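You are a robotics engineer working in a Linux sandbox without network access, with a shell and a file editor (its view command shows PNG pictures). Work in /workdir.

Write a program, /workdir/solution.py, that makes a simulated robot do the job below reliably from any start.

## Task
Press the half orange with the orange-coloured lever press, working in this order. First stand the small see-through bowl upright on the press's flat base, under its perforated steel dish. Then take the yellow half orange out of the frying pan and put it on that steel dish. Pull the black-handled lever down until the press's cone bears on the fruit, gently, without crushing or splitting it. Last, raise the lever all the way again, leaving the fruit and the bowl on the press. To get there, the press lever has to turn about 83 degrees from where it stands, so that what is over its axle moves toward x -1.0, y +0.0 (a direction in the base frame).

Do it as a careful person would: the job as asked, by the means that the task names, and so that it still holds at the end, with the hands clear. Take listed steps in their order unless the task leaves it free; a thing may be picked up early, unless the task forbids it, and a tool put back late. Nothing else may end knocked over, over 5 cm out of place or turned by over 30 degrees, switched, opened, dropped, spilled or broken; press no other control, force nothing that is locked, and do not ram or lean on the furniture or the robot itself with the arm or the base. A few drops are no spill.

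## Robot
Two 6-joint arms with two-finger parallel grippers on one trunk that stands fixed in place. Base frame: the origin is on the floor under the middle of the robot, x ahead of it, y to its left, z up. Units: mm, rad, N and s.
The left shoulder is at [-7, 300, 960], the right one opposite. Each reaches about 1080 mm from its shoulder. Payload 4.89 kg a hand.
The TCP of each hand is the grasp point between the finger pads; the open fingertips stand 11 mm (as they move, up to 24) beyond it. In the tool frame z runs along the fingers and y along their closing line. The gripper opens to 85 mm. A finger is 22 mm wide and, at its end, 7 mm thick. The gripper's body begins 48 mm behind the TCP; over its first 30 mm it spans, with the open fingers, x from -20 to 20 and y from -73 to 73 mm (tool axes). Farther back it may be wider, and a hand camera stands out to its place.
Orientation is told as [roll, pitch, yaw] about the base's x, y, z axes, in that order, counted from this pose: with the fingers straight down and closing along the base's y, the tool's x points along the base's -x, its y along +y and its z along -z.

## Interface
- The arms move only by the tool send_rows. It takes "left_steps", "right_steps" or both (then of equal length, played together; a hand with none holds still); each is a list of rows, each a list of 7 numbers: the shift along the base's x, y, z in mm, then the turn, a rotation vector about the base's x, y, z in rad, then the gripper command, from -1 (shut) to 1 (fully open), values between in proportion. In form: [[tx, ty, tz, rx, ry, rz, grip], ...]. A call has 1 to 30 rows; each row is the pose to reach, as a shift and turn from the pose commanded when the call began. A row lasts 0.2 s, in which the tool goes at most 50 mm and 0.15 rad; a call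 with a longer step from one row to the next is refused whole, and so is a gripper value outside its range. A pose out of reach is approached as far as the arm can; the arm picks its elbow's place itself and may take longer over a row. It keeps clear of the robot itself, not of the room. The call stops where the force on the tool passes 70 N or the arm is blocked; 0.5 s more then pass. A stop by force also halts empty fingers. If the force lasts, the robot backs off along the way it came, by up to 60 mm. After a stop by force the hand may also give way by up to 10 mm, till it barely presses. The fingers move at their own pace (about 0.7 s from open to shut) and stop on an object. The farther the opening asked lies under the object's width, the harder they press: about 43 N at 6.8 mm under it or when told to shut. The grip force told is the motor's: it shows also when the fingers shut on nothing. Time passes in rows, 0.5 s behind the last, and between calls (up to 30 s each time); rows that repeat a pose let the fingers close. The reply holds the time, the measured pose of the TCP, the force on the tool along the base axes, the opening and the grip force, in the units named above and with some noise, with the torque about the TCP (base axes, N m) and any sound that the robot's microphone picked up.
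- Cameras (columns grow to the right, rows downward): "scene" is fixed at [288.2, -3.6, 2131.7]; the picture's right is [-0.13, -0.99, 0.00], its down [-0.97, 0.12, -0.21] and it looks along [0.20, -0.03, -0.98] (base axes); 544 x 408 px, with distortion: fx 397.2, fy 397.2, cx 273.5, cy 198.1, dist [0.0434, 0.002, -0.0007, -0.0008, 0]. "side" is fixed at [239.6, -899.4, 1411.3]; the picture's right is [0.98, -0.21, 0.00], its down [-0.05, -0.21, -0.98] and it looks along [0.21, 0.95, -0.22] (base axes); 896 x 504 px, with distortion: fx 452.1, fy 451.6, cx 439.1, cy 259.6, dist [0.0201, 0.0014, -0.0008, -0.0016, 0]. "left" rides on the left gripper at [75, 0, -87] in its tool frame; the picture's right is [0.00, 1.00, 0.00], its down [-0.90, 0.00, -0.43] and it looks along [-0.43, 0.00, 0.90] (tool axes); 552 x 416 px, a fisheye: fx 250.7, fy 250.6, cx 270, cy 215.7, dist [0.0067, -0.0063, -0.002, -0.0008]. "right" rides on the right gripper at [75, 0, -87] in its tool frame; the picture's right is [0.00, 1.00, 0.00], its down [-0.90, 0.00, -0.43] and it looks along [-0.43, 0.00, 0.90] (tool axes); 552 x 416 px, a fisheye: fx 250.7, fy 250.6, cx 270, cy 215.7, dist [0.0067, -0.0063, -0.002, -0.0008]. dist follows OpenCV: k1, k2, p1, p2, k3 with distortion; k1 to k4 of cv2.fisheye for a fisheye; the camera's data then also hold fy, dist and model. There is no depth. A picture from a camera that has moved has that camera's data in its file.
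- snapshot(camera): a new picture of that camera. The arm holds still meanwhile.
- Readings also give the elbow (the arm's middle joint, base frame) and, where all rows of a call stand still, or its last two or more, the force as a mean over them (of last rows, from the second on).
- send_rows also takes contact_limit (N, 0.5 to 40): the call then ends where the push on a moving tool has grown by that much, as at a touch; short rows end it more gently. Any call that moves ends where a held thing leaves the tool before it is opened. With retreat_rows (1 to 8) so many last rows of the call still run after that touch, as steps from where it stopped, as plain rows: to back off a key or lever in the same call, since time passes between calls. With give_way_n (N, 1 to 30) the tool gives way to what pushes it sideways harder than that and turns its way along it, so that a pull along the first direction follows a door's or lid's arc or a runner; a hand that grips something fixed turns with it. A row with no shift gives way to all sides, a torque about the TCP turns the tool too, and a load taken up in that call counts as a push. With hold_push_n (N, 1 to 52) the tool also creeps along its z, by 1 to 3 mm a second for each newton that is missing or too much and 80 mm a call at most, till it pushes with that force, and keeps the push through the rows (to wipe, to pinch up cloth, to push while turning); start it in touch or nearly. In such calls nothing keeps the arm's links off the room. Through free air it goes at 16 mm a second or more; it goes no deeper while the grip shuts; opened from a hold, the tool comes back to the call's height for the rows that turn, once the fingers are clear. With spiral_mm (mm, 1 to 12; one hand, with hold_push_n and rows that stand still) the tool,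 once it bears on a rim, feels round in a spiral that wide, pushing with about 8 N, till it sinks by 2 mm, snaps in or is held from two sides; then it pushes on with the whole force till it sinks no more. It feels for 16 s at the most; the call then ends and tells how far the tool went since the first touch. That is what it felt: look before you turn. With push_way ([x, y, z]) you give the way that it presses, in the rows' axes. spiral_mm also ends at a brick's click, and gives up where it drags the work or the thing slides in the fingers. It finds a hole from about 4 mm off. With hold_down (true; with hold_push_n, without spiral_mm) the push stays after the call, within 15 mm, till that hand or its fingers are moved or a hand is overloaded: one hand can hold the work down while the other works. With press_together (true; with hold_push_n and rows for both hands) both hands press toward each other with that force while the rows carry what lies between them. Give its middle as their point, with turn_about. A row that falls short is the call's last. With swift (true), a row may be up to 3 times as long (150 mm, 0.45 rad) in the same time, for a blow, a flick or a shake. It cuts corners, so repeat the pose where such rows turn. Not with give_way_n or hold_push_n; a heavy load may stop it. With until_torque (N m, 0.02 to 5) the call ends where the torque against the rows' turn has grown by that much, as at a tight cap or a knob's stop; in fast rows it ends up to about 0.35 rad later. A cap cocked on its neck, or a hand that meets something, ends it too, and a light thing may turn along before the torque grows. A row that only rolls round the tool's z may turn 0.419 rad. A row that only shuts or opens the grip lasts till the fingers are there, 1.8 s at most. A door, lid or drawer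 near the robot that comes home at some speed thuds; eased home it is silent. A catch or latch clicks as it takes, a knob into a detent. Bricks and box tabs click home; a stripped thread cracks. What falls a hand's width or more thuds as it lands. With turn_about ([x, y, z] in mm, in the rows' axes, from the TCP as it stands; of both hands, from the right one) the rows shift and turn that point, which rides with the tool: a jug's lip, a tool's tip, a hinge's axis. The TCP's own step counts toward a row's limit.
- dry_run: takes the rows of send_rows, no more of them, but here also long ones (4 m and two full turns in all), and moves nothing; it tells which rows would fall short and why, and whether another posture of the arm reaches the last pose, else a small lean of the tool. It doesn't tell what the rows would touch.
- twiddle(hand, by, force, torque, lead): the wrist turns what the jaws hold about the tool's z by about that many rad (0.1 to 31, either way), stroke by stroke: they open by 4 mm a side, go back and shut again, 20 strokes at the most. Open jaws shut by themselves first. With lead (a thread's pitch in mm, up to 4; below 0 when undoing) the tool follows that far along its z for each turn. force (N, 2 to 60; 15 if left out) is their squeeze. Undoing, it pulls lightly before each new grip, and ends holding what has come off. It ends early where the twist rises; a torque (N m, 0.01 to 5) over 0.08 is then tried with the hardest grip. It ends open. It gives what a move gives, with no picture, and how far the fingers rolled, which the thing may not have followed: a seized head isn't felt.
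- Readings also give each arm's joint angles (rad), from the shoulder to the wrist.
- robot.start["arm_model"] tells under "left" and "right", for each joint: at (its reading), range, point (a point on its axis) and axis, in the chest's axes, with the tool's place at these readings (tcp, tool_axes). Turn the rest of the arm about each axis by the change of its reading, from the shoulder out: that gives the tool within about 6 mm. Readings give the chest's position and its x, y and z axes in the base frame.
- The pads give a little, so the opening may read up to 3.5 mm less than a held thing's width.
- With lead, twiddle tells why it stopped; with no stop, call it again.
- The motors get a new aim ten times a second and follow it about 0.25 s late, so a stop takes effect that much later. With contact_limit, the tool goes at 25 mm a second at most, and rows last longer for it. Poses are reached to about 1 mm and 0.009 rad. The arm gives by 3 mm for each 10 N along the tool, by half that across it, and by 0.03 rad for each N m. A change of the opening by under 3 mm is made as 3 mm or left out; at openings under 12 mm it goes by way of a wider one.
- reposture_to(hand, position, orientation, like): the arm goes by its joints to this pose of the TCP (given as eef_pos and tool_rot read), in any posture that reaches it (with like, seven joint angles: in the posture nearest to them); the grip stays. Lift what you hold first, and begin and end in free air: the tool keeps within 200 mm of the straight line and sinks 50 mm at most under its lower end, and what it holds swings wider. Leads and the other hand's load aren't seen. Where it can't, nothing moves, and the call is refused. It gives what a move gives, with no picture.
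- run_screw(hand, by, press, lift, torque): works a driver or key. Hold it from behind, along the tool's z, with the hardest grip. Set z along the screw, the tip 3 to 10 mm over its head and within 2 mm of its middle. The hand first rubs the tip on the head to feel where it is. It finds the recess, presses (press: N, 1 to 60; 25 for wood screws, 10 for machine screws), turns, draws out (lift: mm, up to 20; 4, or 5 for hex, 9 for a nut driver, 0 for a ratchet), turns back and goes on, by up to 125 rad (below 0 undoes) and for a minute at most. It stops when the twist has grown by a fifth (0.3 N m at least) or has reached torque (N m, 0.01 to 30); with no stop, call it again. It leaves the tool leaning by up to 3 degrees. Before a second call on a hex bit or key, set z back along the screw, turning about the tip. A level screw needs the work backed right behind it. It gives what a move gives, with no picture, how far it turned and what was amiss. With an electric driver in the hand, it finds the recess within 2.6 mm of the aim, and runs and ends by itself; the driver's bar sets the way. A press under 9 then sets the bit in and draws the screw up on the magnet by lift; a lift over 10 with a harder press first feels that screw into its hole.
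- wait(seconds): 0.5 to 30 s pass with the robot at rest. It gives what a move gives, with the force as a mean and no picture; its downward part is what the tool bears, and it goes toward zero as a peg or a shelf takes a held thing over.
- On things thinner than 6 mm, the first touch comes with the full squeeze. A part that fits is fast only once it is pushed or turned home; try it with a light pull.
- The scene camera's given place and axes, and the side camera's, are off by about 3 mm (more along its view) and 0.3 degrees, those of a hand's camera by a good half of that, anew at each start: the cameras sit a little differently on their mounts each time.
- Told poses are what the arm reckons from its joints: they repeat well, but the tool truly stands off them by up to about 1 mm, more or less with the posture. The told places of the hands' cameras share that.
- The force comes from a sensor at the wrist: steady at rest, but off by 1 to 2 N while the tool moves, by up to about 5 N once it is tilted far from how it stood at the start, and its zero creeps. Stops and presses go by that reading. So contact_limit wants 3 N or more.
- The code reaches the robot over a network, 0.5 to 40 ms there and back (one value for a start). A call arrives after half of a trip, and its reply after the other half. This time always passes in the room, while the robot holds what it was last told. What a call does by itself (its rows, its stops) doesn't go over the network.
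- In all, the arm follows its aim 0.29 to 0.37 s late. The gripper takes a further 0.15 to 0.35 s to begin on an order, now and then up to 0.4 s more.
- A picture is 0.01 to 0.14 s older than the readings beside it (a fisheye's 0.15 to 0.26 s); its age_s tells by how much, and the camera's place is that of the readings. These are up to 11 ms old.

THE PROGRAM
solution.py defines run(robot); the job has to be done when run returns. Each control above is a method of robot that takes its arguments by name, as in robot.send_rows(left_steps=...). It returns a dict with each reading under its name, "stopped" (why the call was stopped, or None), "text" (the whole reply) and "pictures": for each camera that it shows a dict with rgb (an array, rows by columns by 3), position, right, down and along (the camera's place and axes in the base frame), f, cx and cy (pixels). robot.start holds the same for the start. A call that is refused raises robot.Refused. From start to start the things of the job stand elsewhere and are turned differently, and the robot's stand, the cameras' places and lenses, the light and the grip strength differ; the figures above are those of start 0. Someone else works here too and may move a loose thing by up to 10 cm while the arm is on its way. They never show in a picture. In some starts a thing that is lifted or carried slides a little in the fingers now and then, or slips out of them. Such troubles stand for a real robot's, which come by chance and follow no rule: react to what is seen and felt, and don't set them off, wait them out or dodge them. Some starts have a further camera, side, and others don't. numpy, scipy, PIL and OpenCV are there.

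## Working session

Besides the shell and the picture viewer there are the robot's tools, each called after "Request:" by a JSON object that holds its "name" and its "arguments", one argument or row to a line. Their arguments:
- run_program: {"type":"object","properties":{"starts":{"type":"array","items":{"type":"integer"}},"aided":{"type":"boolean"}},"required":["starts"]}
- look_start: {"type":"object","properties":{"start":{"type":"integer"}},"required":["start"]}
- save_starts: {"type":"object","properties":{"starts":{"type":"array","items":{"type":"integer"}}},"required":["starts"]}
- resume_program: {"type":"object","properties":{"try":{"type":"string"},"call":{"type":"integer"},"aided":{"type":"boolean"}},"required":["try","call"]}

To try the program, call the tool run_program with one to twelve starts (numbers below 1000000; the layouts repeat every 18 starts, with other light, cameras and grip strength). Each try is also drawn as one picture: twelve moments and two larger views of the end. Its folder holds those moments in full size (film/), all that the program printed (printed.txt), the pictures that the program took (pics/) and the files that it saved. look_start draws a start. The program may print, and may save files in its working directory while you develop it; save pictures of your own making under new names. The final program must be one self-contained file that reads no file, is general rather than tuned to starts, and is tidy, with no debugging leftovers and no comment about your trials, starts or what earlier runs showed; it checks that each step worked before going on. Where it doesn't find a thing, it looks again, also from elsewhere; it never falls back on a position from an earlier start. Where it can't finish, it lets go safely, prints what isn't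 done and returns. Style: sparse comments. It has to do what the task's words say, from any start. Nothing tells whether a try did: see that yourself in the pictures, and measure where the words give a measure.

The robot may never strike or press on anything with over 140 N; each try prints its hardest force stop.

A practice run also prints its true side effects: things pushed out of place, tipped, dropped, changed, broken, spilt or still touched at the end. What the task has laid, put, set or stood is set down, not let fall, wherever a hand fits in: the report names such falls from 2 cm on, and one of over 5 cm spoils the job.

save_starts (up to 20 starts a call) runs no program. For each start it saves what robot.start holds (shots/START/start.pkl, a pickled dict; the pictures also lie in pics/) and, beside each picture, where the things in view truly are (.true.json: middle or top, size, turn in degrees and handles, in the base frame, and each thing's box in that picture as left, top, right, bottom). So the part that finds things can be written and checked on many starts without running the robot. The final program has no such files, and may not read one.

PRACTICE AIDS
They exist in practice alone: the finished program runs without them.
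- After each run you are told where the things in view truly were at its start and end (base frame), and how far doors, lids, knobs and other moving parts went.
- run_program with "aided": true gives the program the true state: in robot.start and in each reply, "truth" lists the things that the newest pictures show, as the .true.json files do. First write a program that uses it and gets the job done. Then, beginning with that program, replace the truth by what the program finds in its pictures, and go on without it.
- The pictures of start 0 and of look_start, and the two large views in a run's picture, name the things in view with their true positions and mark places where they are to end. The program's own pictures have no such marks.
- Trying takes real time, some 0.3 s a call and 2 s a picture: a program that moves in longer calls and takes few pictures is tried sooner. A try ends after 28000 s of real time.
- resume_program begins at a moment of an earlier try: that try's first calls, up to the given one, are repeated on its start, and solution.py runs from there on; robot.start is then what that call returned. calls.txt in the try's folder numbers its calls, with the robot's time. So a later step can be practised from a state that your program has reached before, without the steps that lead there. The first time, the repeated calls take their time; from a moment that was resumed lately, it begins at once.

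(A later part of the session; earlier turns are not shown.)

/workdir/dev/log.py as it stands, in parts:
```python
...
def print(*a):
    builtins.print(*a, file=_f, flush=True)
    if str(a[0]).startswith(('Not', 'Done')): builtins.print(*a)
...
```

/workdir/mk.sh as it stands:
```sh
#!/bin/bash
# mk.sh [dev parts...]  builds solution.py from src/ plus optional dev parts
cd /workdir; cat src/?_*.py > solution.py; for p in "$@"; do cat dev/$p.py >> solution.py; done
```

Request:
{"name": "run_program", "arguments": {
  "starts": [100,101,102,103,104,105,106,107,108,109,110,111]
}}

```text
start 100: the program ran to its end; ended at 217 s after 86 calls; force stops 0; side effects: none; picture: runs/026_start100/film.png
truly, at the start (base frame, mm): clear bowl middle [727.0, -53.0, 883.0], turned 163.0 degrees; press foot top [485.0, -160.0, 874.0], turned -90.0 degrees; orange half middle [600.0, 115.0, 1005.0], turned 0.0 degrees; press dish top [490.0, -160.0, 1032.0], turned -90.0 degrees; press lever middle [577.0, -160.0, 1221.0], turned to 95.0 degrees (shut 0.0, open 95.0); ginger root middle [613.0, -289.0, 1574.0], turned 60.0 degrees; steel plate middle [650.0, -300.0, 1570.0], turned 0.0 degrees; yellow-rimmed sieve middle [650.0, -334.0, 1610.0], turned -90.0 degrees
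truly, at the end (base frame, mm): clear bowl middle [477.0, -159.0, 897.0], turned 110.0 degrees; press foot top [485.0, -160.0, 874.0], turned -90.0 degrees; orange half middle [488.0, -160.0, 1048.0], turned -39.0 degrees; press dish top [490.0, -160.0, 1032.0], turned -90.0 degrees; press lever middle [577.0, -160.0, 1221.0], turned to 95.0 degrees (shut 0.0, open 95.0); citrus press middle [505.0, -160.0, 976.0], turned -90.0 degrees; frying pan middle [543.0, 162.0, 1016.0], turned 141.0 degrees; right stove knob middle [425.0, 155.0, 911.0], turned to 0.0 degrees (shut 0.0, open 160.0); salt bowl lid middle [772.0, -195.0, 939.0], turned 0.0 degrees; salt bowl middle [772.0, -195.0, 891.0], turned 0.0 degrees
truly, parts that move: press lever turns from 0 (shut) to 95 (open) degrees: 95 at the start, 9.2 to 95 on the way, 95 at the end; right stove knob turns from 0 (shut) to 160 (open) degrees: 0 at the start, 0 to 0 on the way, 0 at the end

start 101: the program ran to its end; ended at 224 s after 88 calls; force stops 0; side effects: none; picture: runs/026_start101/film.png
truly, at the start (base frame, mm): clear bowl middle [729.0, -63.0, 883.0], turned -179.0 degrees; press foot top [485.0, -160.0, 874.0], turned -90.0 degrees; orange half middle [600.0, 115.0, 1005.0], turned 0.0 degrees; press dish top [490.0, -160.0, 1032.0], turned -90.0 degrees; press lever middle [577.0, -160.0, 1221.0], turned to 95.0 degrees (shut 0.0, open 95.0); frying pan middle [542.0, 162.0, 1016.0], turned 141.0 degrees; glass pot lid middle [605.0, 542.0, 1123.0], turned 0.0 degrees; ginger root middle [613.0, -289.0, 1574.0], turned 60.0 degrees; black pot middle [605.0, 542.0, 1044.0], turned 55.0 degrees; right stove knob middle [425.0, 155.0, 911.0], turned to 0.0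 degrees (shut 0.0, open 160.0); steel plate middle [650.0, -300.0, 1570.0], turned 0.0 degrees; yellow-rimmed sieve middle [650.0, -334.0, 1610.0], turned -90.0 degrees; big red cooker switch middle [824.0, 445.0, 1416.0], turned to 0.0 degrees (shut 0.0, open 22.0); small red socket switch middle [824.0, 487.0, 1432.0], turned to 0.0 degrees (shut 0.0, open 22.0)
truly, at the end (base frame, mm): clear bowl middle [479.0, -157.0, 897.0], turned 142.0 degrees; press foot top [485.0, -160.0, 874.0], turned -90.0 degrees; orange half middle [488.0, -157.0, 1048.0], turned -39.0 degrees; press dish top [490.0, -160.0, 1032.0], turned -90.0 degrees; press lever middle [577.0, -160.0, 1221.0], turned to 95.0 degrees (shut 0.0, open 95.0); citrus press middle [505.0, -160.0, 976.0], turned -90.0 degrees; frying pan middle [546.0, 159.0, 1016.0], turned 142.0 degrees; right stove knob middle [425.0, 155.0, 911.0], turned to 0.0 degrees (shut 0.0, open 160.0); salt bowl lid middle [772.0, -195.0, 939.0], turned 0.0 degrees; salt bowl middle [772.0, -195.0, 891.0], turned 0.0 degrees
truly, parts that move: press lever turns from 0 (shut) to 95 (open) degrees: 95 at the start, 9.3 to 95 on the way, 95 at the end; right stove knob turns from 0 (shut) to 160 (open) degrees: 0 at the start, 0 to 0 on the way, 0 at the end; big red cooker switch turns from 0 (shut) to 22 (open) degrees: 0 at the start, 0 to 0 on the way, 0 at the end; small red socket switch turns from 0 (shut) to 22 (open) degrees: 0 at the start, 0 to 0 on the way, 0 at the end

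start 102: the program ran to its end; ended at 222 s after 88 calls; force stops 0; side effects: none; picture: runs/026_start102/film.png
truly, at the start (base frame, mm): clear bowl middle [805.0, -122.0, 883.0], turned 0.0 degrees; press foot top [535.0, -210.0, 874.0], turned -90.0 degrees; orange half middle [650.0, 65.0, 1005.0], turned 0.0 degrees; press dish top [540.0, -210.0, 1032.0], turned -90.0 degrees; press lever middle [627.0, -210.0, 1221.0], turned to 95.0 degrees (shut 0.0, open 95.0); ginger root middle [663.0, -339.0, 1574.0], turned 60.0 degrees; steel plate middle [700.0, -350.0, 1570.0], turned 0.0 degrees; yellow-rimmed sieve middle [700.0, -384.0, 1610.0], turned -90.0 degrees
truly, at the end (base frame, mm): clear bowl middle [527.0, -209.0, 897.0], turned -33.0 degrees; press foot top [535.0, -210.0, 874.0], turned -90.0 degrees; orange half middle [537.0, -208.0, 1048.0], turned -40.0 degrees; press dish top [540.0, -210.0, 1032.0], turned -90.0 degrees; press lever middle [627.0, -210.0, 1221.0], turned to 95.0 degrees (shut 0.0, open 95.0); citrus press middle [555.0, -210.0, 976.0], turned -90.0 degrees; frying pan middle [594.0, 112.0, 1016.0], turned 141.0 degrees; right stove knob middle [475.0, 105.0, 911.0], turned to 0.0 degrees (shut 0.0, open 160.0); salt bowl lid middle [822.0, -245.0, 939.0], turned 0.0 degrees; salt bowl middle [822.0, -245.0, 891.0], turned 0.0 degrees
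truly, parts that move: press lever turns from 0 (shut) to 95 (open) degrees: 95 at the start, 9.2 to 95 on the way, 95 at the end; right stove knob turns from 0 (shut) to 160 (open) degrees: 0 at the start, 0 to 0 on the way, 0 at the end

start 103: the program ran to its end; ended at 220 s after 87 calls; force stops 0; side effects: none; picture: runs/026_start103/film.png
truly, at the start (base frame, mm): clear bowl middle [855.0, -72.0, 883.0], turned 0.0 degrees; press foot top [585.0, -160.0, 874.0], turned -90.0 degrees; orange half middle [700.0, 115.0, 1005.0], turned 0.0 degrees; press dish top [590.0, -160.0, 1032.0], turned -90.0 degrees; press lever middle [677.0, -160.0, 1221.0], turned to 95.0 degrees (shut 0.0, open 95.0)
truly, at the end (base frame, mm): clear bowl middle [579.0, -162.0, 897.0], turned -33.0 degrees; press foot top [585.0, -160.0, 874.0], turned -90.0 degrees; orange half middle [586.0, -160.0, 1048.0], turned -40.0 degrees; press dish top [590.0, -160.0, 1032.0], turned -90.0 degrees; press lever middle [677.0, -160.0, 1221.0], turned to 95.0 degrees (shut 0.0, open 95.0); citrus press middle [605.0, -160.0, 976.0], turned -90.0 degrees; frying pan middle [646.0, 162.0, 1016.0], turned 142.0 degrees; right stove knob middle [525.0, 155.0, 911.0], turned to 0.0 degrees (shut 0.0, open 160.0); salt bowl lid middle [872.0, -195.0, 939.0], turned 0.0 degrees; salt bowl middle [872.0, -195.0, 891.0], turned 0.0 degrees
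truly, parts that move: press lever turns from 0 (shut) to 95 (open) degrees: 95 at the start, 9 to 95 on the way, 95 at the end; right stove knob turns from 0 (shut) to 160 (open) degrees: 0 at the start, 0 to 0 on the way, 0 at the end

start 104: the program ran to its end; ended at 221 s after 89 calls; force stops 0; side effects: none; picture: runs/026_start104/film.png
truly, at the start (base frame, mm): clear bowl middle [805.0, -72.0, 883.0], turned 0.0 degrees; press foot top [535.0, -160.0, 874.0], turned -90.0 degrees; orange half middle [650.0, 115.0, 1005.0], turned 0.0 degrees; press dish top [540.0, -160.0, 1032.0], turned -90.0 degrees; press lever middle [627.0, -160.0, 1221.0], turned to 95.0 degrees (shut 0.0, open 95.0); steel plate middle [700.0, -300.0, 1570.0], turned 0.0 degrees; yellow-rimmed sieve middle [700.0, -334.0, 1610.0], turned -90.0 degrees
truly, at the end (base frame, mm): clear bowl middle [527.0, -159.0, 897.0], turned -33.0 degrees; press foot top [535.0, -160.0, 874.0], turned -90.0 degrees; orange half middle [538.0, -160.0, 1048.0], turned -39.0 degrees; press dish top [540.0, -160.0, 1032.0], turned -90.0 degrees; press lever middle [627.0, -160.0, 1221.0], turned to 95.0 degrees (shut 0.0, open 95.0); citrus press middle [555.0, -160.0, 976.0], turned -90.0 degrees; frying pan middle [594.0, 163.0, 1016.0], turned 141.0 degrees; right stove knob middle [475.0, 155.0, 911.0], turned to 0.0 degrees (shut 0.0, open 160.0); salt bowl lid middle [822.0, -195.0, 939.0], turned 0.0 degrees; salt bowl middle [822.0, -195.0, 891.0], turned 0.0 degrees
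truly, parts that move: press lever turns from 0 (shut) to 95 (open) degrees: 95 at the start, 9.3 to 95 on the way, 95 at the end; right stove knob turns from 0 (shut) to 160 (open) degrees: 0 at the start, 0 to 0 on the way, 0 at the end

start 105: the program ran to its end; ended at 219 s after 85 calls; force stops 0; side effects: none; picture: runs/026_start105/film.png
truly, at the start (base frame, mm): clear bowl middle [905.0, -72.0, 883.0], turned 0.0 degrees; press foot top [635.0, -160.0, 874.0], turned -90.0 degrees; orange half middle [750.0, 115.0, 1005.0], turned 0.0 degrees; press dish top [640.0, -160.0, 1032.0], turned -90.0 degrees; press lever middle [727.0, -160.0, 1221.0], turned to 95.0 degrees (shut 0.0, open 95.0)
truly, at the end (base frame, mm): clear bowl middle [627.0, -162.0, 897.0], turned -32.0 degrees; press foot top [635.0, -160.0, 874.0], turned -90.0 degrees; orange half middle [636.0, -162.0, 1048.0], turned 40.0 degrees; press dish top [640.0, -160.0, 1032.0], turned -90.0 degrees; press lever middle [727.0, -160.0, 1221.0], turned to 95.0 degrees (shut 0.0, open 95.0); citrus press middle [655.0, -160.0, 976.0], turned -90.0 degrees; frying pan middle [696.0, 159.0, 1016.0], turned 141.0 degrees; right stove knob middle [575.0, 155.0, 911.0], turned to 0.0 degrees (shut 0.0, open 160.0); salt bowl lid middle [922.0, -195.0, 939.0], turned 0.0 degrees; salt bowl middle [922.0, -195.0, 891.0], turned 0.0 degrees
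truly, parts that move: press lever turns from 0 (shut) to 95 (open) degrees: 95 at the start, 9 to 95 on the way, 95 at the end; right stove knob turns from 0 (shut) to 160 (open) degrees: 0 at the start, 0 to 0 on the way, 0 at the end

start 106: the program ran to its end; ended at 227 s after 91 calls; force stops 0; side effects: none; picture: runs/026_start106/film.png
truly, at the start (base frame, mm): clear bowl middle [905.0, -72.0, 883.0], turned 0.0 degrees; press foot top [635.0, -160.0, 874.0], turned -90.0 degrees; orange half middle [750.0, 115.0, 1005.0], turned 0.0 degrees; press dish top [640.0, -160.0, 1032.0], turned -90.0 degrees; press lever middle [727.0, -160.0, 1221.0], turned to 95.0 degrees (shut 0.0, open 95.0)
truly, at the end (base frame, mm): clear bowl middle [627.0, -157.0, 897.0], turned -32.0 degrees; press foot top [635.0, -160.0, 874.0], turned -90.0 degrees; orange half middle [637.0, -161.0, 1048.0], turned -39.0 degrees; press dish top [640.0, -160.0, 1032.0], turned -90.0 degrees; press lever middle [727.0, -160.0, 1221.0], turned to 95.0 degrees (shut 0.0, open 95.0); citrus press middle [655.0, -160.0, 976.0], turned -90.0 degrees; frying pan middle [695.0, 162.0, 1016.0], turned 141.0 degrees; right stove knob middle [575.0, 155.0, 911.0], turned to 0.0 degrees (shut 0.0, open 160.0); salt bowl lid middle [922.0, -195.0, 939.0], turned 0.0 degrees; salt bowl middle [922.0, -195.0, 891.0], turned 0.0 degrees
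truly, parts that move: press lever turns from 0 (shut) to 95 (open) degrees: 95 at the start, 9.1 to 95 on the way, 95 at the end; right stove knob turns from 0 (shut) to 160 (open) degrees: 0 at the start, 0 to 0 on the way, 0 at the end

start 107: the program ran to its end; ended at 244 s after 103 calls; force stops 0; side effects: orange half broken; picture: runs/026_start107/film.png
truly, at the start (base frame, mm): clear bowl middle [905.0, -72.0, 883.0], turned 0.0 degrees; press foot top [635.0, -160.0, 874.0], turned -90.0 degrees; orange half middle [750.0, 115.0, 1005.0], turned 0.0 degrees; press dish top [640.0, -160.0, 1032.0], turned -90.0 degrees; press lever middle [727.0, -160.0, 1221.0], turned to 95.0 degrees (shut 0.0, open 95.0)
truly, at the end (base frame, mm): clear bowl middle [626.0, -158.0, 897.0], turned -32.0 degrees; press foot top [635.0, -160.0, 874.0], turned -90.0 degrees; orange half middle [636.0, -156.0, 1048.0], turned -40.0 degrees; press dish top [640.0, -160.0, 1032.0], turned -90.0 degrees; press lever middle [727.0, -160.0, 1221.0], turned to 95.0 degrees (shut 0.0, open 95.0); citrus press middle [655.0, -160.0, 976.0], turned -90.0 degrees; frying pan middle [697.0, 162.0, 1016.0], turned 141.0 degrees; right stove knob middle [575.0, 155.0, 911.0], turned to 0.0 degrees (shut 0.0, open 160.0); salt bowl lid middle [922.0, -195.0, 939.0], turned 0.0 degrees; salt bowl middle [922.0, -195.0, 891.0], turned 0.0 degrees
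truly, parts that move: press lever turns from 0 (shut) to 95 (open) degrees: 95 at the start, 9 to 95 on the way, 95 at the end; right stove knob turns from 0 (shut) to 160 (open) degrees: 0 at the start, 0 to 0 on the way, 0 at the end

start 108: the program ran to its end; ended at 218 s after 86 calls; force stops 0; side effects: none; picture: runs/026_start108/film.png
truly, at the start (base frame, mm): clear bowl middle [787.0, -49.0, 883.0], turned 98.0 degrees; press foot top [535.0, -160.0, 874.0], turned -90.0 degrees; orange half middle [650.0, 115.0, 1005.0], turned 0.0 degrees; press dish top [540.0, -160.0, 1032.0], turned -90.0 degrees; press lever middle [627.0, -160.0, 1221.0], turned to 95.0 degrees (shut 0.0, open 95.0); ginger root middle [663.0, -289.0, 1574.0], turned 60.0 degrees; steel plate middle [700.0, -300.0, 1570.0], turned 0.0 degrees; yellow-rimmed sieve middle [700.0, -334.0, 1610.0], turned -90.0 degrees
truly, at the end (base frame, mm): clear bowl middle [525.0, -160.0, 897.0], turned 43.0 degrees; press foot top [535.0, -160.0, 874.0], turned -90.0 degrees; orange half middle [539.0, -162.0, 1048.0], turned -40.0 degrees; press dish top [540.0, -160.0, 1032.0], turned -90.0 degrees; press lever middle [627.0, -160.0, 1221.0], turned to 95.0 degrees (shut 0.0, open 95.0); citrus press middle [555.0, -160.0, 976.0], turned -90.0 degrees; frying pan middle [593.0, 159.0, 1016.0], turned 141.0 degrees; right stove knob middle [475.0, 155.0, 911.0], turned to 0.0 degrees (shut 0.0, open 160.0); salt bowl lid middle [822.0, -195.0, 939.0], turned 0.0 degrees; salt bowl middle [822.0, -195.0, 891.0], turned 0.0 degrees
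truly, parts that move: press lever turns from 0 (shut) to 95 (open) degrees: 95 at the start, 9.4 to 95 on the way, 95 at the end; right stove knob turns from 0 (shut) to 160 (open) degrees: 0 at the start, 0 to 0 on the way, 0 at the end

start 109: the program ran to its end; ended at 222 s after 85 calls; force stops 0; side effects: none; picture: runs/026_start109/film.png
truly, at the start (base frame, mm): clear bowl middle [823.0, -5.0, 883.0], turned -175.0 degrees; press foot top [585.0, -110.0, 874.0], turned -90.0 degrees; orange half middle [700.0, 165.0, 1005.0], turned 0.0 degrees; press dish top [590.0, -110.0, 1032.0], turned -90.0 degrees; press lever middle [677.0, -110.0, 1221.0], turned to 95.0 degrees (shut 0.0, open 95.0); ginger root middle [713.0, -239.0, 1574.0], turned 60.0 degrees; steel plate middle [750.0, -250.0, 1570.0], turned 0.0 degrees; yellow-rimmed sieve middle [750.0, -284.0, 1610.0], turned -90.0 degrees
truly, at the end (base frame, mm): clear bowl middle [579.0, -106.0, 897.0], turned 146.0 degrees; press foot top [585.0, -110.0, 874.0], turned -90.0 degrees; orange half middle [589.0, -110.0, 1048.0], turned -40.0 degrees; press dish top [590.0, -110.0, 1032.0], turned -90.0 degrees; press lever middle [677.0, -110.0, 1221.0], turned to 95.0 degrees (shut 0.0, open 95.0); citrus press middle [605.0, -110.0, 976.0], turned -90.0 degrees; frying pan middle [643.0, 212.0, 1016.0], turned 141.0 degrees; right stove knob middle [525.0, 205.0, 911.0], turned to 0.0 degrees (shut 0.0, open 160.0); salt bowl lid middle [872.0, -145.0, 939.0], turned 0.0 degrees; salt bowl middle [872.0, -145.0, 891.0], turned 0.0 degrees
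truly, parts that move: press lever turns from 0 (shut) to 95 (open) degrees: 95 at the start, 9.4 to 95 on the way, 95 at the end; right stove knob turns from 0 (shut) to 160 (open) degrees: 0 at the start, 0 to 0 on the way, 0 at the end

start 110: the program ran to its end; ended at 219 s after 90 calls; force stops 0; side effects: none; picture: runs/026_start110/film.png
truly, at the start (base frame, mm): clear bowl middle [827.0, -51.0, 884.0], turned 12.0 degrees; press foot top [585.0, -160.0, 874.0], turned -90.0 degrees; orange half middle [700.0, 115.0, 1005.0], turned 0.0 degrees; press dish top [590.0, -160.0, 1032.0], turned -90.0 degrees; press lever middle [677.0, -160.0, 1221.0], turned to 95.0 degrees (shut 0.0, open 95.0); ginger root middle [713.0, -289.0, 1574.0], turned 60.0 degrees; steel plate middle [750.0, -300.0, 1570.0], turned 0.0 degrees
truly, at the end (base frame, mm): clear bowl middle [579.0, -160.0, 897.0], turned -36.0 degrees; press foot top [585.0, -160.0, 874.0], turned -90.0 degrees; orange half middle [590.0, -161.0, 1048.0], turned -40.0 degrees; press dish top [590.0, -160.0, 1032.0], turned -90.0 degrees; press lever middle [677.0, -160.0, 1221.0], turned to 95.0 degrees (shut 0.0, open 95.0); citrus press middle [605.0, -160.0, 976.0], turned -90.0 degrees; frying pan middle [644.0, 162.0, 1016.0], turned 141.0 degrees; right stove knob middle [525.0, 155.0, 911.0], turned to 0.0 degrees (shut 0.0, open 160.0); salt bowl lid middle [872.0, -195.0, 939.0], turned 0.0 degrees; salt bowl middle [872.0, -195.0, 891.0], turned 0.0 degrees
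truly, parts that move: press lever turns from 0 (shut) to 95 (open) degrees: 95 at the start, 9.3 to 95 on the way, 95 at the end; right stove knob turns from 0 (shut) to 160 (open) degrees: 0 at the start, 0 to 0 on the way, 0 at the end

start 111: the program ran to its end; ended at 224 s after 86 calls; force stops 0; side effects: none; picture: runs/026_start111/film.png
truly, at the start (base frame, mm): clear bowl middle [763.0, -4.0, 883.0], turned 2.0 degrees; press foot top [535.0, -110.0, 874.0], turned -90.0 degrees; orange half middle [650.0, 165.0, 1005.0], turned 0.0 degrees; press dish top [540.0, -110.0, 1032.0], turned -90.0 degrees; press lever middle [627.0, -110.0, 1221.0], turned to 95.0 degrees (shut 0.0, open 95.0); steel plate middle [700.0, -250.0, 1570.0], turned 0.0 degrees; yellow-rimmed sieve middle [700.0, -284.0, 1610.0], turned -90.0 degrees
truly, at the end (base frame, mm): clear bowl middle [526.0, -107.0, 897.0], turned -39.0 degrees; press foot top [535.0, -110.0, 874.0], turned -90.0 degrees; orange half middle [538.0, -110.0, 1048.0], turned -40.0 degrees; press dish top [540.0, -110.0, 1032.0], turned -90.0 degrees; press lever middle [627.0, -110.0, 1221.0], turned to 95.0 degrees (shut 0.0, open 95.0); citrus press middle [555.0, -110.0, 976.0], turned -90.0 degrees; frying pan middle [594.0, 212.0, 1016.0], turned 141.0 degrees; right stove knob middle [475.0, 205.0, 911.0], turned to 0.0 degrees (shut 0.0, open 160.0); salt bowl lid middle [822.0, -145.0, 939.0], turned 0.0 degrees; salt bowl middle [822.0, -145.0, 891.0], turned 0.0 degrees
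truly, parts that move: press lever turns from 0 (shut) to 95 (open) degrees: 95 at the start, 9.3 to 95 on the way, 95 at the end; right stove knob turns from 0 (shut) to 160 (open) degrees: 0 at the start, 0 to 0 on the way, 0 at the end
```

```bash
cd /workdir; cp solution.py sol_v1_unaided.py; ls runs/026_start107 runs/026_start107/pics | head -60; cut -c1-220 runs/026_start107/calls.txt | sed -n 28,75p
```

```text
runs/026_start107:
calls.txt
film
film.png
pics
printed.txt
solution.py

runs/026_start107/pics:
000_left.json
000_left.png
000_right.json
000_right.png
000_scene.json
000_scene.png
000_side.json
000_side.png
003_right.json
003_right.png
005_left.json
005_left.png
008_left.json
008_left.png
012_left.json
012_left.png
015_left.json
015_left.png
020_left.json
020_left.png
037_left.json
037_left.png
040_left.json
040_left.png
044_left.json
044_left.png
080_left.json
080_left.png
088_left.json
088_left.png
089_right.json
089_right.png
090_right.json
090_right.png
124_right.json
124_right.png
126_left.json
126_left.png
128_left.json
128_left.png
28 68.8 s snapshot
29 73.3 s send_rows
30 73.3 s snapshot
31 75.6 s send_rows
32 78.9 s send_rows
33 78.9 s snapshot
34 81.4 s send_rows
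35 83.1 s send_rows
36 87.8 s send_rows
37 88.8 s send_rows
38 91.3 s send_rows
39 97.2 s send_rows
40 100.1 s send_rows
41 101.1 s send_rows
42 102.2 s send_rows
43 103.2 s send_rows
44 104.9 s send_rows
45 107.6 s send_rows
46 109.2 s send_rows
47 110.9 s send_rows
48 113.2 s send_rows
49 114.4 s send_rows
50 116.1 s send_rows
51 118.1 s send_rows
52 119.4 s send_rows
53 121.0 s send_rows
54 122.7 s send_rows
55 124.3 s send_rows
56 126.9 s send_rows
57 133.4 s send_rows
58 134.6 s send_rows
59 139.6 s send_rows
60 143.9 s send_rows
61 143.9 s snapshot
62 145.4 s send_rows
63 147.3 s send_rows
64 148.9 s send_rows
65 151.4 s send_rows
66 152.9 s send_rows
67 154.6 s send_rows
68 154.6 s snapshot
69 155.1 s snapshot
70 155.7 s snapshot
71 157.3 s send_rows
72 160.4 s send_rows
73 163.9 s send_rows
74 165.6 s send_rows
75 174.8 s send_rows
```

View /workdir/runs/026_start107/film.png

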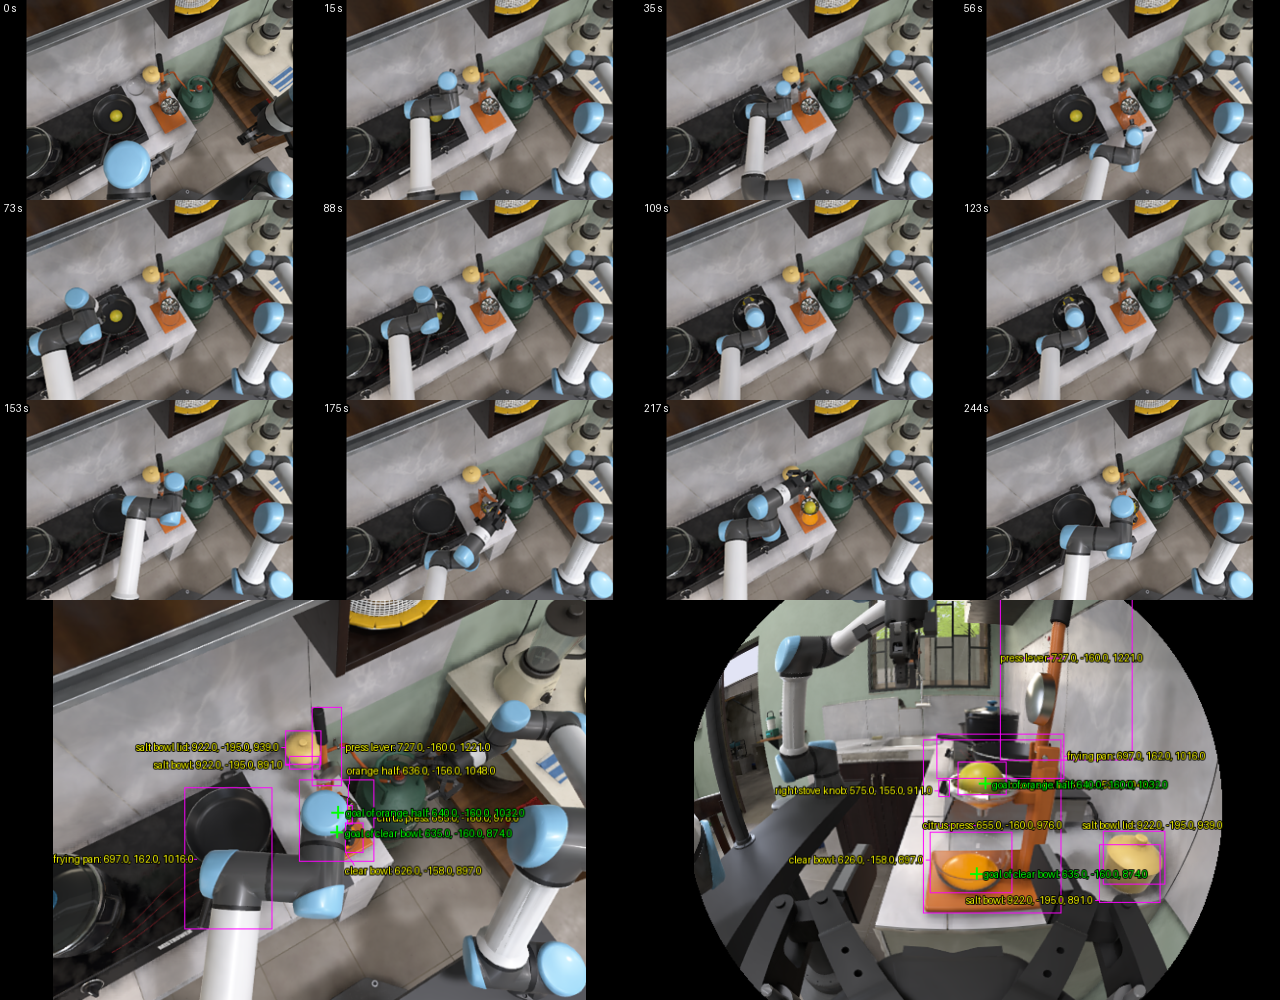

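```bash
cd /workdir; cat runs/026_start107/printed.txt; ./mk.sh log
```

```text
(no output)
```

Request:
{"name": "run_program", "arguments": {
  "starts": [107],
  "aided": true
}}

```text
start 107: the program ran to its end; ended at 268 s after 111 calls; force stops 0; side effects: none; picture: runs/027_start107/film.png
truly, at the start (base frame, mm): clear bowl middle [905.0, -72.0, 883.0], turned 0.0 degrees; press foot top [635.0, -160.0, 874.0], turned -90.0 degrees; orange half middle [750.0, 115.0, 1005.0], turned 0.0 degrees; press dish top [640.0, -160.0, 1032.0], turned -90.0 degrees; press lever middle [727.0, -160.0, 1221.0], turned to 95.0 degrees (shut 0.0, open 95.0)
truly, at the end (base frame, mm): clear bowl middle [626.0, -158.0, 897.0], turned -33.0 degrees; press foot top [635.0, -160.0, 874.0], turned -90.0 degrees; orange half middle [635.0, -158.0, 1048.0], turned -42.0 degrees; press dish top [640.0, -160.0, 1032.0], turned -90.0 degrees; press lever middle [727.0, -160.0, 1221.0], turned to 95.0 degrees (shut 0.0, open 95.0); citrus press middle [655.0, -160.0, 976.0], turned -90.0 degrees; frying pan middle [696.0, 162.0, 1016.0], turned 142.0 degrees; right stove knob middle [575.0, 155.0, 911.0], turned to 0.0 degrees (shut 0.0, open 160.0); salt bowl lid middle [922.0, -195.0, 939.0], turned 0.0 degrees; salt bowl middle [922.0, -195.0, 891.0], turned 0.0 degrees
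truly, parts that move: press lever turns from 0 (shut) to 95 (open) degrees: 95 at the start, 8.9 to 95 on the way, 95 at the end; right stove knob turns from 0 (shut) to 160 (open) degrees: 0 at the start, 0 to 0 on the way, 0 at the end
```

```bash
cd /workdir; grep -E "pinch|deepen|lift_fruit|release_fruit|HELD|swing<lower" runs/027_start107/log.txt | cut -c1-150; cat > solution.py <<'E'
def run(robot):
    s = robot.start
    print({k: s[k] for k in ('clock', 'left_eef_pos', 'left_width', 'left_gripper_force', 'left_contact_force')}, s.get('stopped'))
E
```

```text
 82 l grip<pinch<take_fruit<place_fruit 3 [110.7 274.9 149.9] w 64.3 12.9 F [0.5 0.1 2.2] 
 88 l deepen_grip<place_fruit 26 [162.4 274.9 166.2] w 64.0 11.4 F [ 2.  -0.8  0.6] 
 90 l slide<deepen_grip<place_fruit 11 [180.8 274.8 168.4] w 64.0 11.2 F [ 2.  -0.8  0.7] 
 91 l slide<deepen_grip<place_fruit 2 [180.9 275.  167.1] w 64.0 11.9 F [ 1.8 -0.8  0.6] 
 92 l slide<deepen_grip<place_fruit 2 [181.  274.9 165.4] w 64.0 12.3 F [ 2.5 -0.7  2.1] 
 94 l grip<deepen_grip<place_fruit 3 [181.  274.9 165.5] w 69.6 0.0 F [ 2.3 -0.8  1.9] 
 97 l slide<deepen_grip<place_fruit 10 [183.9 275.7 157.4] w 69.6 0.0 F [ 2.4 -0.7  1.6] 
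 98 l grip<pinch<deepen_grip<place_fruit 3 [183.8 275.7 157.4] w 61.6 0.0 F [ 2.5 -0.7  1.6] 
 100 l grip<pinch<deepen_grip<place_fruit 3 [183.8 275.7 157.4] w 68.4 0.1 F [ 2.4 -0.7  1.6] 
 102 l grip<pinch<deepen_grip<place_fruit 3 [183.8 275.7 157.4] w 58.3 0.0 F [ 2.4 -0.7  1.5] 
 103 l grip<pinch<deepen_grip<place_fruit 3 [183.8 275.7 157.4] w 65.5 0.1 F [ 2.4 -0.7  1.5] 
 105 l grip<release_fruit<place_fruit 3 [183.8 275.7 157.4] w 76.3 0.0 F [ 2.4 -0.7  1.6] 
 108 l slide<release_fruit<place_fruit 9 [160.1 275.4 186.6] w 76.3 0.0 F [ 2.6 -0.8  0.9] 
 126 l grip<pinch<take_fruit<place_fruit 3 [161.2 275.2 149.8] w 64.3 12.3 F [ 0.2 -1.2  2.1] 
 131 l deepen_grip<place_fruit 24 [166.1 275.9 166.3] w 64.0 11.2 F [ 2.3 -0.7  0.4] 
 134 l slide<deepen_grip<place_fruit 11 [184.3 275.6 168.4] w 64.0 11.9 F [ 2.3 -0.9  0.8] 
 135 l slide<deepen_grip<place_fruit 2 [184.4 275.6 167.2] w 64.0 11.3 F [ 2.4 -0.7  0.7] 
 136 l slide<deepen_grip<place_fruit 2 [184.6 275.5 165.8] w 64.0 11.4 F [ 2.1 -0.9  1.7] 
 137 l slide<deepen_grip<place_fruit 2 [184.6 275.4 165.5] w 64.0 11.9 F [ 2.4 -0.6  4.6] 
 139 l grip<deepen_grip<place_fruit 3 [184.5 275.6 163.5] w 69.6 0.0 F [ 2.3 -0.9  2.4] 
 142 l slide<deepen_grip<place_fruit 10 [186.9 274.9 155.6] w 69.6 0.0 F [ 2.4 -0.8  1.9] 
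 144 l grip<pinch<deepen_grip<place_fruit 3 [186.9 274.6 156.8] w 64.3 15.1 F [ 1.5 -0.4  3.5] 
 146 l grip<pinch<deepen_grip<place_fruit 3 [187.4 275.6 155.6] w 68.4 0.1 F [ 2.2 -0.9  2.2] 
 148 l grip<pinch<deepen_grip<place_fruit 3 [187.4 275.1 155.6] w 64.3 3.7 F [ 1.7 -0.7  2.4] : the held thing left the tool; the comman
 149 l grip<pinch<deepen_grip<place_fruit 3 [186.9 274.7 155.9] w 66.8 0.1 F [ 2.2 -0.7  2.1] : the held thing left the tool; the comman
 151 l grip<pinch<deepen_grip<place_fruit 3 [186.9 274.7 155.9] w 70.3 0.2 F [ 2.5 -0.8  1.6] 
 153 l grip<pinch<deepen_grip<place_fruit 3 [186.5 274.8 156.5] w 62.4 12.7 F [ 2.6 -0.7  3. ] 
 160 l lift_fruit<place_fruit 29 [135.  275.3 174.9] w 62.4 12.2 F [ 0.8 -0.  -1.1] 
 161 l lift_fruit<place_fruit 3 [131.6 275.2 175.8] w 62.4 12.1 F [ 0.4 -0.2 -1.1] 
  HELD [-7.3 -0.4 -5.9] 3
 174 l slide<release_fruit<place_fruit 19 [ -7.2   6.1 198.4] w 62.4 12.6 F [ 1.6  0.2 -0.5] : the force on the tool changed by as much
 175 l grip<release_fruit<place_fruit 3 [ -7.8   5.4 198.5] w 76.0 0.1 F [ 0.5  0.  -0. ] 
 178 l slide<release_fruit<place_fruit 9 [ -8.1   5.7 236.9] w 76.0 0.0 F [ 0.1  0.2 -0.2] 
 201 l swing<lower_lever<press 29 [-88.8  -2.8 377. ] w 34.4 0.3 F [ 4.8 -2.7 -2.1] 
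 206 l swing<lower_lever<press 13 [-137.6   -2.8  303. ] w 34.4 1.0 F [ 5.5 -2.9 -3.8] 
 207 l grip<swing<lower_lever<press 3 [-137.5   -2.8  303.1] w 34.4 1.2 F [ 5.7 -2.9 -4.2] 
 214 l swing<lower_lever<press 29 [-148.8   -3.   265.3] w 34.4 1.6 F [ 6.7 -2.5  0.7] ): the force on the tool changed by as muc
 215 l grip<swing<lower_lever<press 3 [-148.8   -3.   265.3] w 34.4 1.1 F [ 6.7 -2.6  0.7] 
 216 l swing<lower_lever<press 2 [-149.1   -3.   264.6] w 34.4 2.2 F [ 6.  -3.   2.4] 
 217 l grip<swing<lower_lever<press 3 [-149.1   -3.   264.5] w 34.4 1.8 F [ 6.  -2.9  2.1] 
 218 l swing<lower_lever<press 2 [-149.    -3.1  264.4] w 34.4 2.2 F [ 6.7 -3.3  2.7] 
 219 l grip<swing<lower_lever<press 3 [-149.    -3.1  264.3] w 34.4 1.8 F [ 6.7 -3.1  2.6] 
 220 l swing<lower_lever<press 2 [-149.1   -3.   263.8] w 34.8 3.0 F [ 6.2 -2.8  3.7] 
 222 l grip<swing<lower_lever<press 3 [-149.1   -3.   263.7] w 34.8 2.9 F [ 6.  -2.8  3.6] 
```

Request:
{"name": "resume_program", "arguments": {
  "try": "026_start107",
  "call": 56
}}

```text
start 107: the program ran to its end; ended at 127 s after 0 calls; force stops 0; side effects: orange half broken; orange half is still touched; picture: runs/028_start107/film.png
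truly, at the start (base frame, mm): clear bowl middle [905.0, -72.0, 883.0], turned 0.0 degrees; press foot top [635.0, -160.0, 874.0], turned -90.0 degrees; orange half middle [750.0, 115.0, 1005.0], turned 0.0 degrees; press dish top [640.0, -160.0, 1032.0], turned -90.0 degrees; press lever middle [727.0, -160.0, 1221.0], turned to 95.0 degrees (shut 0.0, open 95.0)
truly, at the end (base frame, mm): clear bowl middle [626.0, -158.0, 897.0], turned -32.0 degrees; press foot top [635.0, -160.0, 874.0], turned -90.0 degrees; orange half middle [824.0, 116.0, 1021.0], turned 0.0 degrees; press dish top [640.0, -160.0, 1032.0], turned -90.0 degrees; press lever middle [727.0, -160.0, 1221.0], turned to 95.0 degrees (shut 0.0, open 95.0); frying pan middle [697.0, 162.0, 1016.0], turned 141.0 degrees; citrus press middle [655.0, -160.0, 976.0], turned -90.0 degrees; right stove knob middle [575.0, 155.0, 911.0], turned to 0.0 degrees (shut 0.0, open 160.0); salt bowl lid middle [922.0, -195.0, 939.0], turned 0.0 degrees; salt bowl middle [922.0, -195.0, 891.0], turned 0.0 degrees; black pot middle [755.0, 542.0, 1044.0], turned 55.0 degrees; glass pot lid middle [755.0, 542.0, 1123.0], turned 0.0 degrees
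truly, parts that move: press lever turns from 0 (shut) to 95 (open) degrees: 95 at the start, 95 to 95 on the way, 95 at the end; right stove knob turns from 0 (shut) to 160 (open) degrees: 0 at the start, 0 to 0 on the way, 0 at the end
{'clock': 126.9, 'left_eef_pos': [821.5, 115.9, 1012.6], 'left_width': 60.4, 'left_gripper_force': 12.5, 'left_contact_force': [2.3, -1.1, 2.6]} None
```

Request:
{"name": "resume_program", "arguments": {
  "try": "026_start107",
  "call": 46
}}

```text
start 107: the program ran to its end; ended at 109 s after 0 calls; force stops 0; side effects: orange half is still touched; picture: runs/029_start107/film.png
truly, at the start (base frame, mm): clear bowl middle [905.0, -72.0, 883.0], turned 0.0 degrees; press foot top [635.0, -160.0, 874.0], turned -90.0 degrees; orange half middle [750.0, 115.0, 1005.0], turned 0.0 degrees; press dish top [640.0, -160.0, 1032.0], turned -90.0 degrees; press lever middle [727.0, -160.0, 1221.0], turned to 95.0 degrees (shut 0.0, open 95.0)
truly, at the end (base frame, mm): clear bowl middle [626.0, -158.0, 897.0], turned -32.0 degrees; press foot top [635.0, -160.0, 874.0], turned -90.0 degrees; orange half middle [822.0, 116.0, 1022.0], turned 0.0 degrees; press dish top [640.0, -160.0, 1032.0], turned -90.0 degrees; press lever middle [727.0, -160.0, 1221.0], turned to 95.0 degrees (shut 0.0, open 95.0); frying pan middle [694.0, 163.0, 1016.0], turned 141.0 degrees; right stove knob middle [575.0, 155.0, 911.0], turned to 0.0 degrees (shut 0.0, open 160.0); citrus press middle [655.0, -160.0, 976.0], turned -90.0 degrees; salt bowl lid middle [922.0, -195.0, 939.0], turned 0.0 degrees; salt bowl middle [922.0, -195.0, 891.0], turned 0.0 degrees; black pot middle [755.0, 542.0, 1044.0], turned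 55.0 degrees; glass pot lid middle [755.0, 542.0, 1123.0], turned 0.0 degrees
truly, parts that move: press lever turns from 0 (shut) to 95 (open) degrees: 95 at the start, 95 to 95 on the way, 95 at the end; right stove knob turns from 0 (shut) to 160 (open) degrees: 0 at the start, 0 to 0 on the way, 0 at the end
{'clock': 109.2, 'left_eef_pos': [820.9, 115.9, 1012.7], 'left_width': 64.3, 'left_gripper_force': 14.6, 'left_contact_force': [2.1, -0.9, 2.3]} None
```

Request:
{"name": "resume_program", "arguments": {
  "try": "026_start107",
  "call": 48
}}

```text
start 107: the program ran to its end; ended at 113 s after 0 calls; force stops 0; side effects: orange half is still touched; picture: runs/030_start107/film.png
truly, at the start (base frame, mm): clear bowl middle [905.0, -72.0, 883.0], turned 0.0 degrees; press foot top [635.0, -160.0, 874.0], turned -90.0 degrees; orange half middle [750.0, 115.0, 1005.0], turned 0.0 degrees; press dish top [640.0, -160.0, 1032.0], turned -90.0 degrees; press lever middle [727.0, -160.0, 1221.0], turned to 95.0 degrees (shut 0.0, open 95.0)
truly, at the end (base frame, mm): clear bowl middle [626.0, -158.0, 897.0], turned -32.0 degrees; press foot top [635.0, -160.0, 874.0], turned -90.0 degrees; orange half middle [823.0, 117.0, 1022.0], turned 0.0 degrees; press dish top [640.0, -160.0, 1032.0], turned -90.0 degrees; press lever middle [727.0, -160.0, 1221.0], turned to 95.0 degrees (shut 0.0, open 95.0); frying pan middle [695.0, 163.0, 1016.0], turned 141.0 degrees; citrus press middle [655.0, -160.0, 976.0], turned -90.0 degrees; right stove knob middle [575.0, 155.0, 911.0], turned to 0.0 degrees (shut 0.0, open 160.0); salt bowl lid middle [922.0, -195.0, 939.0], turned 0.0 degrees; salt bowl middle [922.0,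 -195.0, 891.0], turned 0.0 degrees; black pot middle [755.0, 542.0, 1044.0], turned 55.0 degrees; glass pot lid middle [755.0, 542.0, 1123.0], turned 0.0 degrees
truly, parts that move: press lever turns from 0 (shut) to 95 (open) degrees: 95 at the start, 95 to 95 on the way, 95 at the end; right stove knob turns from 0 (shut) to 160 (open) degrees: 0 at the start, 0 to 0 on the way, 0 at the end
{'clock': 113.2, 'left_eef_pos': [821.6, 116.4, 1011.8], 'left_width': 64.0, 'left_gripper_force': 3.4, 'left_contact_force': [2.5, -0.7, 1.0]} stopped in row 3 (left hand): the held thing left the tool; the commanded pose is now the measured one
```

Request:
{"name": "resume_program", "arguments": {
  "try": "026_start107",
  "call": 52
}}

```text
start 107: the program ran to its end; ended at 119 s after 0 calls; force stops 0; side effects: orange half broken; orange half is still touched; picture: runs/031_start107/film.png
truly, at the start (base frame, mm): clear bowl middle [905.0, -72.0, 883.0], turned 0.0 degrees; press foot top [635.0, -160.0, 874.0], turned -90.0 degrees; orange half middle [750.0, 115.0, 1005.0], turned 0.0 degrees; press dish top [640.0, -160.0, 1032.0], turned -90.0 degrees; press lever middle [727.0, -160.0, 1221.0], turned to 95.0 degrees (shut 0.0, open 95.0)
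truly, at the end (base frame, mm): clear bowl middle [626.0, -158.0, 897.0], turned -32.0 degrees; press foot top [635.0, -160.0, 874.0], turned -90.0 degrees; orange half middle [823.0, 116.0, 1021.0], turned 0.0 degrees; press dish top [640.0, -160.0, 1032.0], turned -90.0 degrees; press lever middle [727.0, -160.0, 1221.0], turned to 95.0 degrees (shut 0.0, open 95.0); frying pan middle [695.0, 162.0, 1016.0], turned 141.0 degrees; citrus press middle [655.0, -160.0, 976.0], turned -90.0 degrees; right stove knob middle [575.0, 155.0, 911.0], turned to 0.0 degrees (shut 0.0, open 160.0); salt bowl lid middle [922.0, -195.0, 939.0], turned 0.0 degrees; salt bowl middle [922.0, -195.0, 891.0], turned 0.0 degrees; black pot middle [755.0, 542.0, 1044.0], turned 55.0 degrees; glass pot lid middle [755.0, 542.0, 1123.0], turned 0.0 degrees
truly, parts that move: press lever turns from 0 (shut) to 95 (open) degrees: 95 at the start, 95 to 95 on the way, 95 at the end; right stove knob turns from 0 (shut) to 160 (open) degrees: 0 at the start, 0 to 0 on the way, 0 at the end
{'clock': 119.4, 'left_eef_pos': [821.3, 115.7, 1012.7], 'left_width': 61.6, 'left_gripper_force': 6.6, 'left_contact_force': [2.0, -0.9, 2.6]} None
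```

Request:
{"name": "resume_program", "arguments": {
  "try": "026_start107",
  "call": 54
}}

```text
start 107: the program ran to its end; ended at 123 s after 0 calls; force stops 0; side effects: orange half broken; orange half is still touched; picture: runs/032_start107/film.png
truly, at the start (base frame, mm): clear bowl middle [905.0, -72.0, 883.0], turned 0.0 degrees; press foot top [635.0, -160.0, 874.0], turned -90.0 degrees; orange half middle [750.0, 115.0, 1005.0], turned 0.0 degrees; press dish top [640.0, -160.0, 1032.0], turned -90.0 degrees; press lever middle [727.0, -160.0, 1221.0], turned to 95.0 degrees (shut 0.0, open 95.0)
truly, at the end (base frame, mm): clear bowl middle [626.0, -158.0, 897.0], turned -32.0 degrees; press foot top [635.0, -160.0, 874.0], turned -90.0 degrees; orange half middle [823.0, 116.0, 1021.0], turned 0.0 degrees; press dish top [640.0, -160.0, 1032.0], turned -90.0 degrees; press lever middle [727.0, -160.0, 1221.0], turned to 95.0 degrees (shut 0.0, open 95.0); frying pan middle [695.0, 162.0, 1016.0], turned 141.0 degrees; right stove knob middle [575.0, 155.0, 911.0], turned to 0.0 degrees (shut 0.0, open 160.0); citrus press middle [655.0, -160.0, 976.0], turned -90.0 degrees; salt bowl lid middle [922.0, -195.0, 939.0], turned 0.0 degrees; salt bowl middle [922.0, -195.0, 891.0], turned 0.0 degrees; black pot middle [755.0, 542.0, 1044.0], turned 55.0 degrees; glass pot lid middle [755.0, 542.0, 1123.0], turned 0.0 degrees
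truly, parts that move: press lever turns from 0 (shut) to 95 (open) degrees: 95 at the start, 95 to 95 on the way, 95 at the end; right stove knob turns from 0 (shut) to 160 (open) degrees: 0 at the start, 0 to 0 on the way, 0 at the end
{'clock': 122.7, 'left_eef_pos': [821.0, 115.7, 1012.1], 'left_width': 61.2, 'left_gripper_force': 7.6, 'left_contact_force': [1.4, -0.7, 3.1]} None
```

Request:
{"name": "resume_program", "arguments": {
  "try": "026_start107",
  "call": 49
}}

```text
start 107: the program ran to its end; ended at 114 s after 0 calls; force stops 0; side effects: orange half is still touched; picture: runs/033_start107/film.png
truly, at the start (base frame, mm): clear bowl middle [905.0, -72.0, 883.0], turned 0.0 degrees; press foot top [635.0, -160.0, 874.0], turned -90.0 degrees; orange half middle [750.0, 115.0, 1005.0], turned 0.0 degrees; press dish top [640.0, -160.0, 1032.0], turned -90.0 degrees; press lever middle [727.0, -160.0, 1221.0], turned to 95.0 degrees (shut 0.0, open 95.0)
truly, at the end (base frame, mm): clear bowl middle [626.0, -158.0, 897.0], turned -32.0 degrees; press foot top [635.0, -160.0, 874.0], turned -90.0 degrees; orange half middle [823.0, 117.0, 1022.0], turned 0.0 degrees; press dish top [640.0, -160.0, 1032.0], turned -90.0 degrees; press lever middle [727.0, -160.0, 1221.0], turned to 95.0 degrees (shut 0.0, open 95.0); frying pan middle [695.0, 163.0, 1016.0], turned 141.0 degrees; citrus press middle [655.0, -160.0, 976.0], turned -90.0 degrees; right stove knob middle [575.0, 155.0, 911.0], turned to 0.0 degrees (shut 0.0, open 160.0); salt bowl lid middle [922.0, -195.0, 939.0], turned 0.0 degrees; salt bowl middle [922.0, -195.0, 891.0], turned 0.0 degrees; black pot middle [755.0, 542.0, 1044.0], turned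 55.0 degrees; glass pot lid middle [755.0, 542.0, 1123.0], turned 0.0 degrees
truly, parts that move: press lever turns from 0 (shut) to 95 (open) degrees: 95 at the start, 95 to 95 on the way, 95 at the end; right stove knob turns from 0 (shut) to 160 (open) degrees: 0 at the start, 0 to 0 on the way, 0 at the end
{'clock': 114.4, 'left_eef_pos': [821.6, 116.3, 1011.6], 'left_width': 64.0, 'left_gripper_force': 3.3, 'left_contact_force': [2.6, -0.7, 0.9]} None
```

Request:
{"name": "resume_program", "arguments": {
  "try": "026_start107",
  "call": 51
}}

```text
start 107: the program ran to its end; ended at 118 s after 0 calls; force stops 0; side effects: orange half broken; orange half is still touched; picture: runs/034_start107/film.png
truly, at the start (base frame, mm): clear bowl middle [905.0, -72.0, 883.0], turned 0.0 degrees; press foot top [635.0, -160.0, 874.0], turned -90.0 degrees; orange half middle [750.0, 115.0, 1005.0], turned 0.0 degrees; press dish top [640.0, -160.0, 1032.0], turned -90.0 degrees; press lever middle [727.0, -160.0, 1221.0], turned to 95.0 degrees (shut 0.0, open 95.0)
truly, at the end (base frame, mm): clear bowl middle [626.0, -158.0, 897.0], turned -32.0 degrees; press foot top [635.0, -160.0, 874.0], turned -90.0 degrees; orange half middle [823.0, 116.0, 1022.0], turned 0.0 degrees; press dish top [640.0, -160.0, 1032.0], turned -90.0 degrees; press lever middle [727.0, -160.0, 1221.0], turned to 95.0 degrees (shut 0.0, open 95.0); frying pan middle [695.0, 162.0, 1016.0], turned 141.0 degrees; citrus press middle [655.0, -160.0, 976.0], turned -90.0 degrees; right stove knob middle [575.0, 155.0, 911.0], turned to 0.0 degrees (shut 0.0, open 160.0); salt bowl lid middle [922.0, -195.0, 939.0], turned 0.0 degrees; salt bowl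 middle [922.0, -195.0, 891.0], turned 0.0 degrees; black pot middle [755.0, 542.0, 1044.0], turned 55.0 degrees; glass pot lid middle [755.0, 542.0, 1123.0], turned 0.0 degrees
truly, parts that move: press lever turns from 0 (shut) to 95 (open) degrees: 95 at the start, 95 to 95 on the way, 95 at the end; right stove knob turns from 0 (shut) to 160 (open) degrees: 0 at the start, 0 to 0 on the way, 0 at the end
{'clock': 118.1, 'left_eef_pos': [821.6, 115.8, 1012.2], 'left_width': 64.0, 'left_gripper_force': 0.0, 'left_contact_force': [2.4, -0.8, 2.0]} stopped in row 3 (left hand): the held thing left the tool; the commanded pose is now the measured one
```

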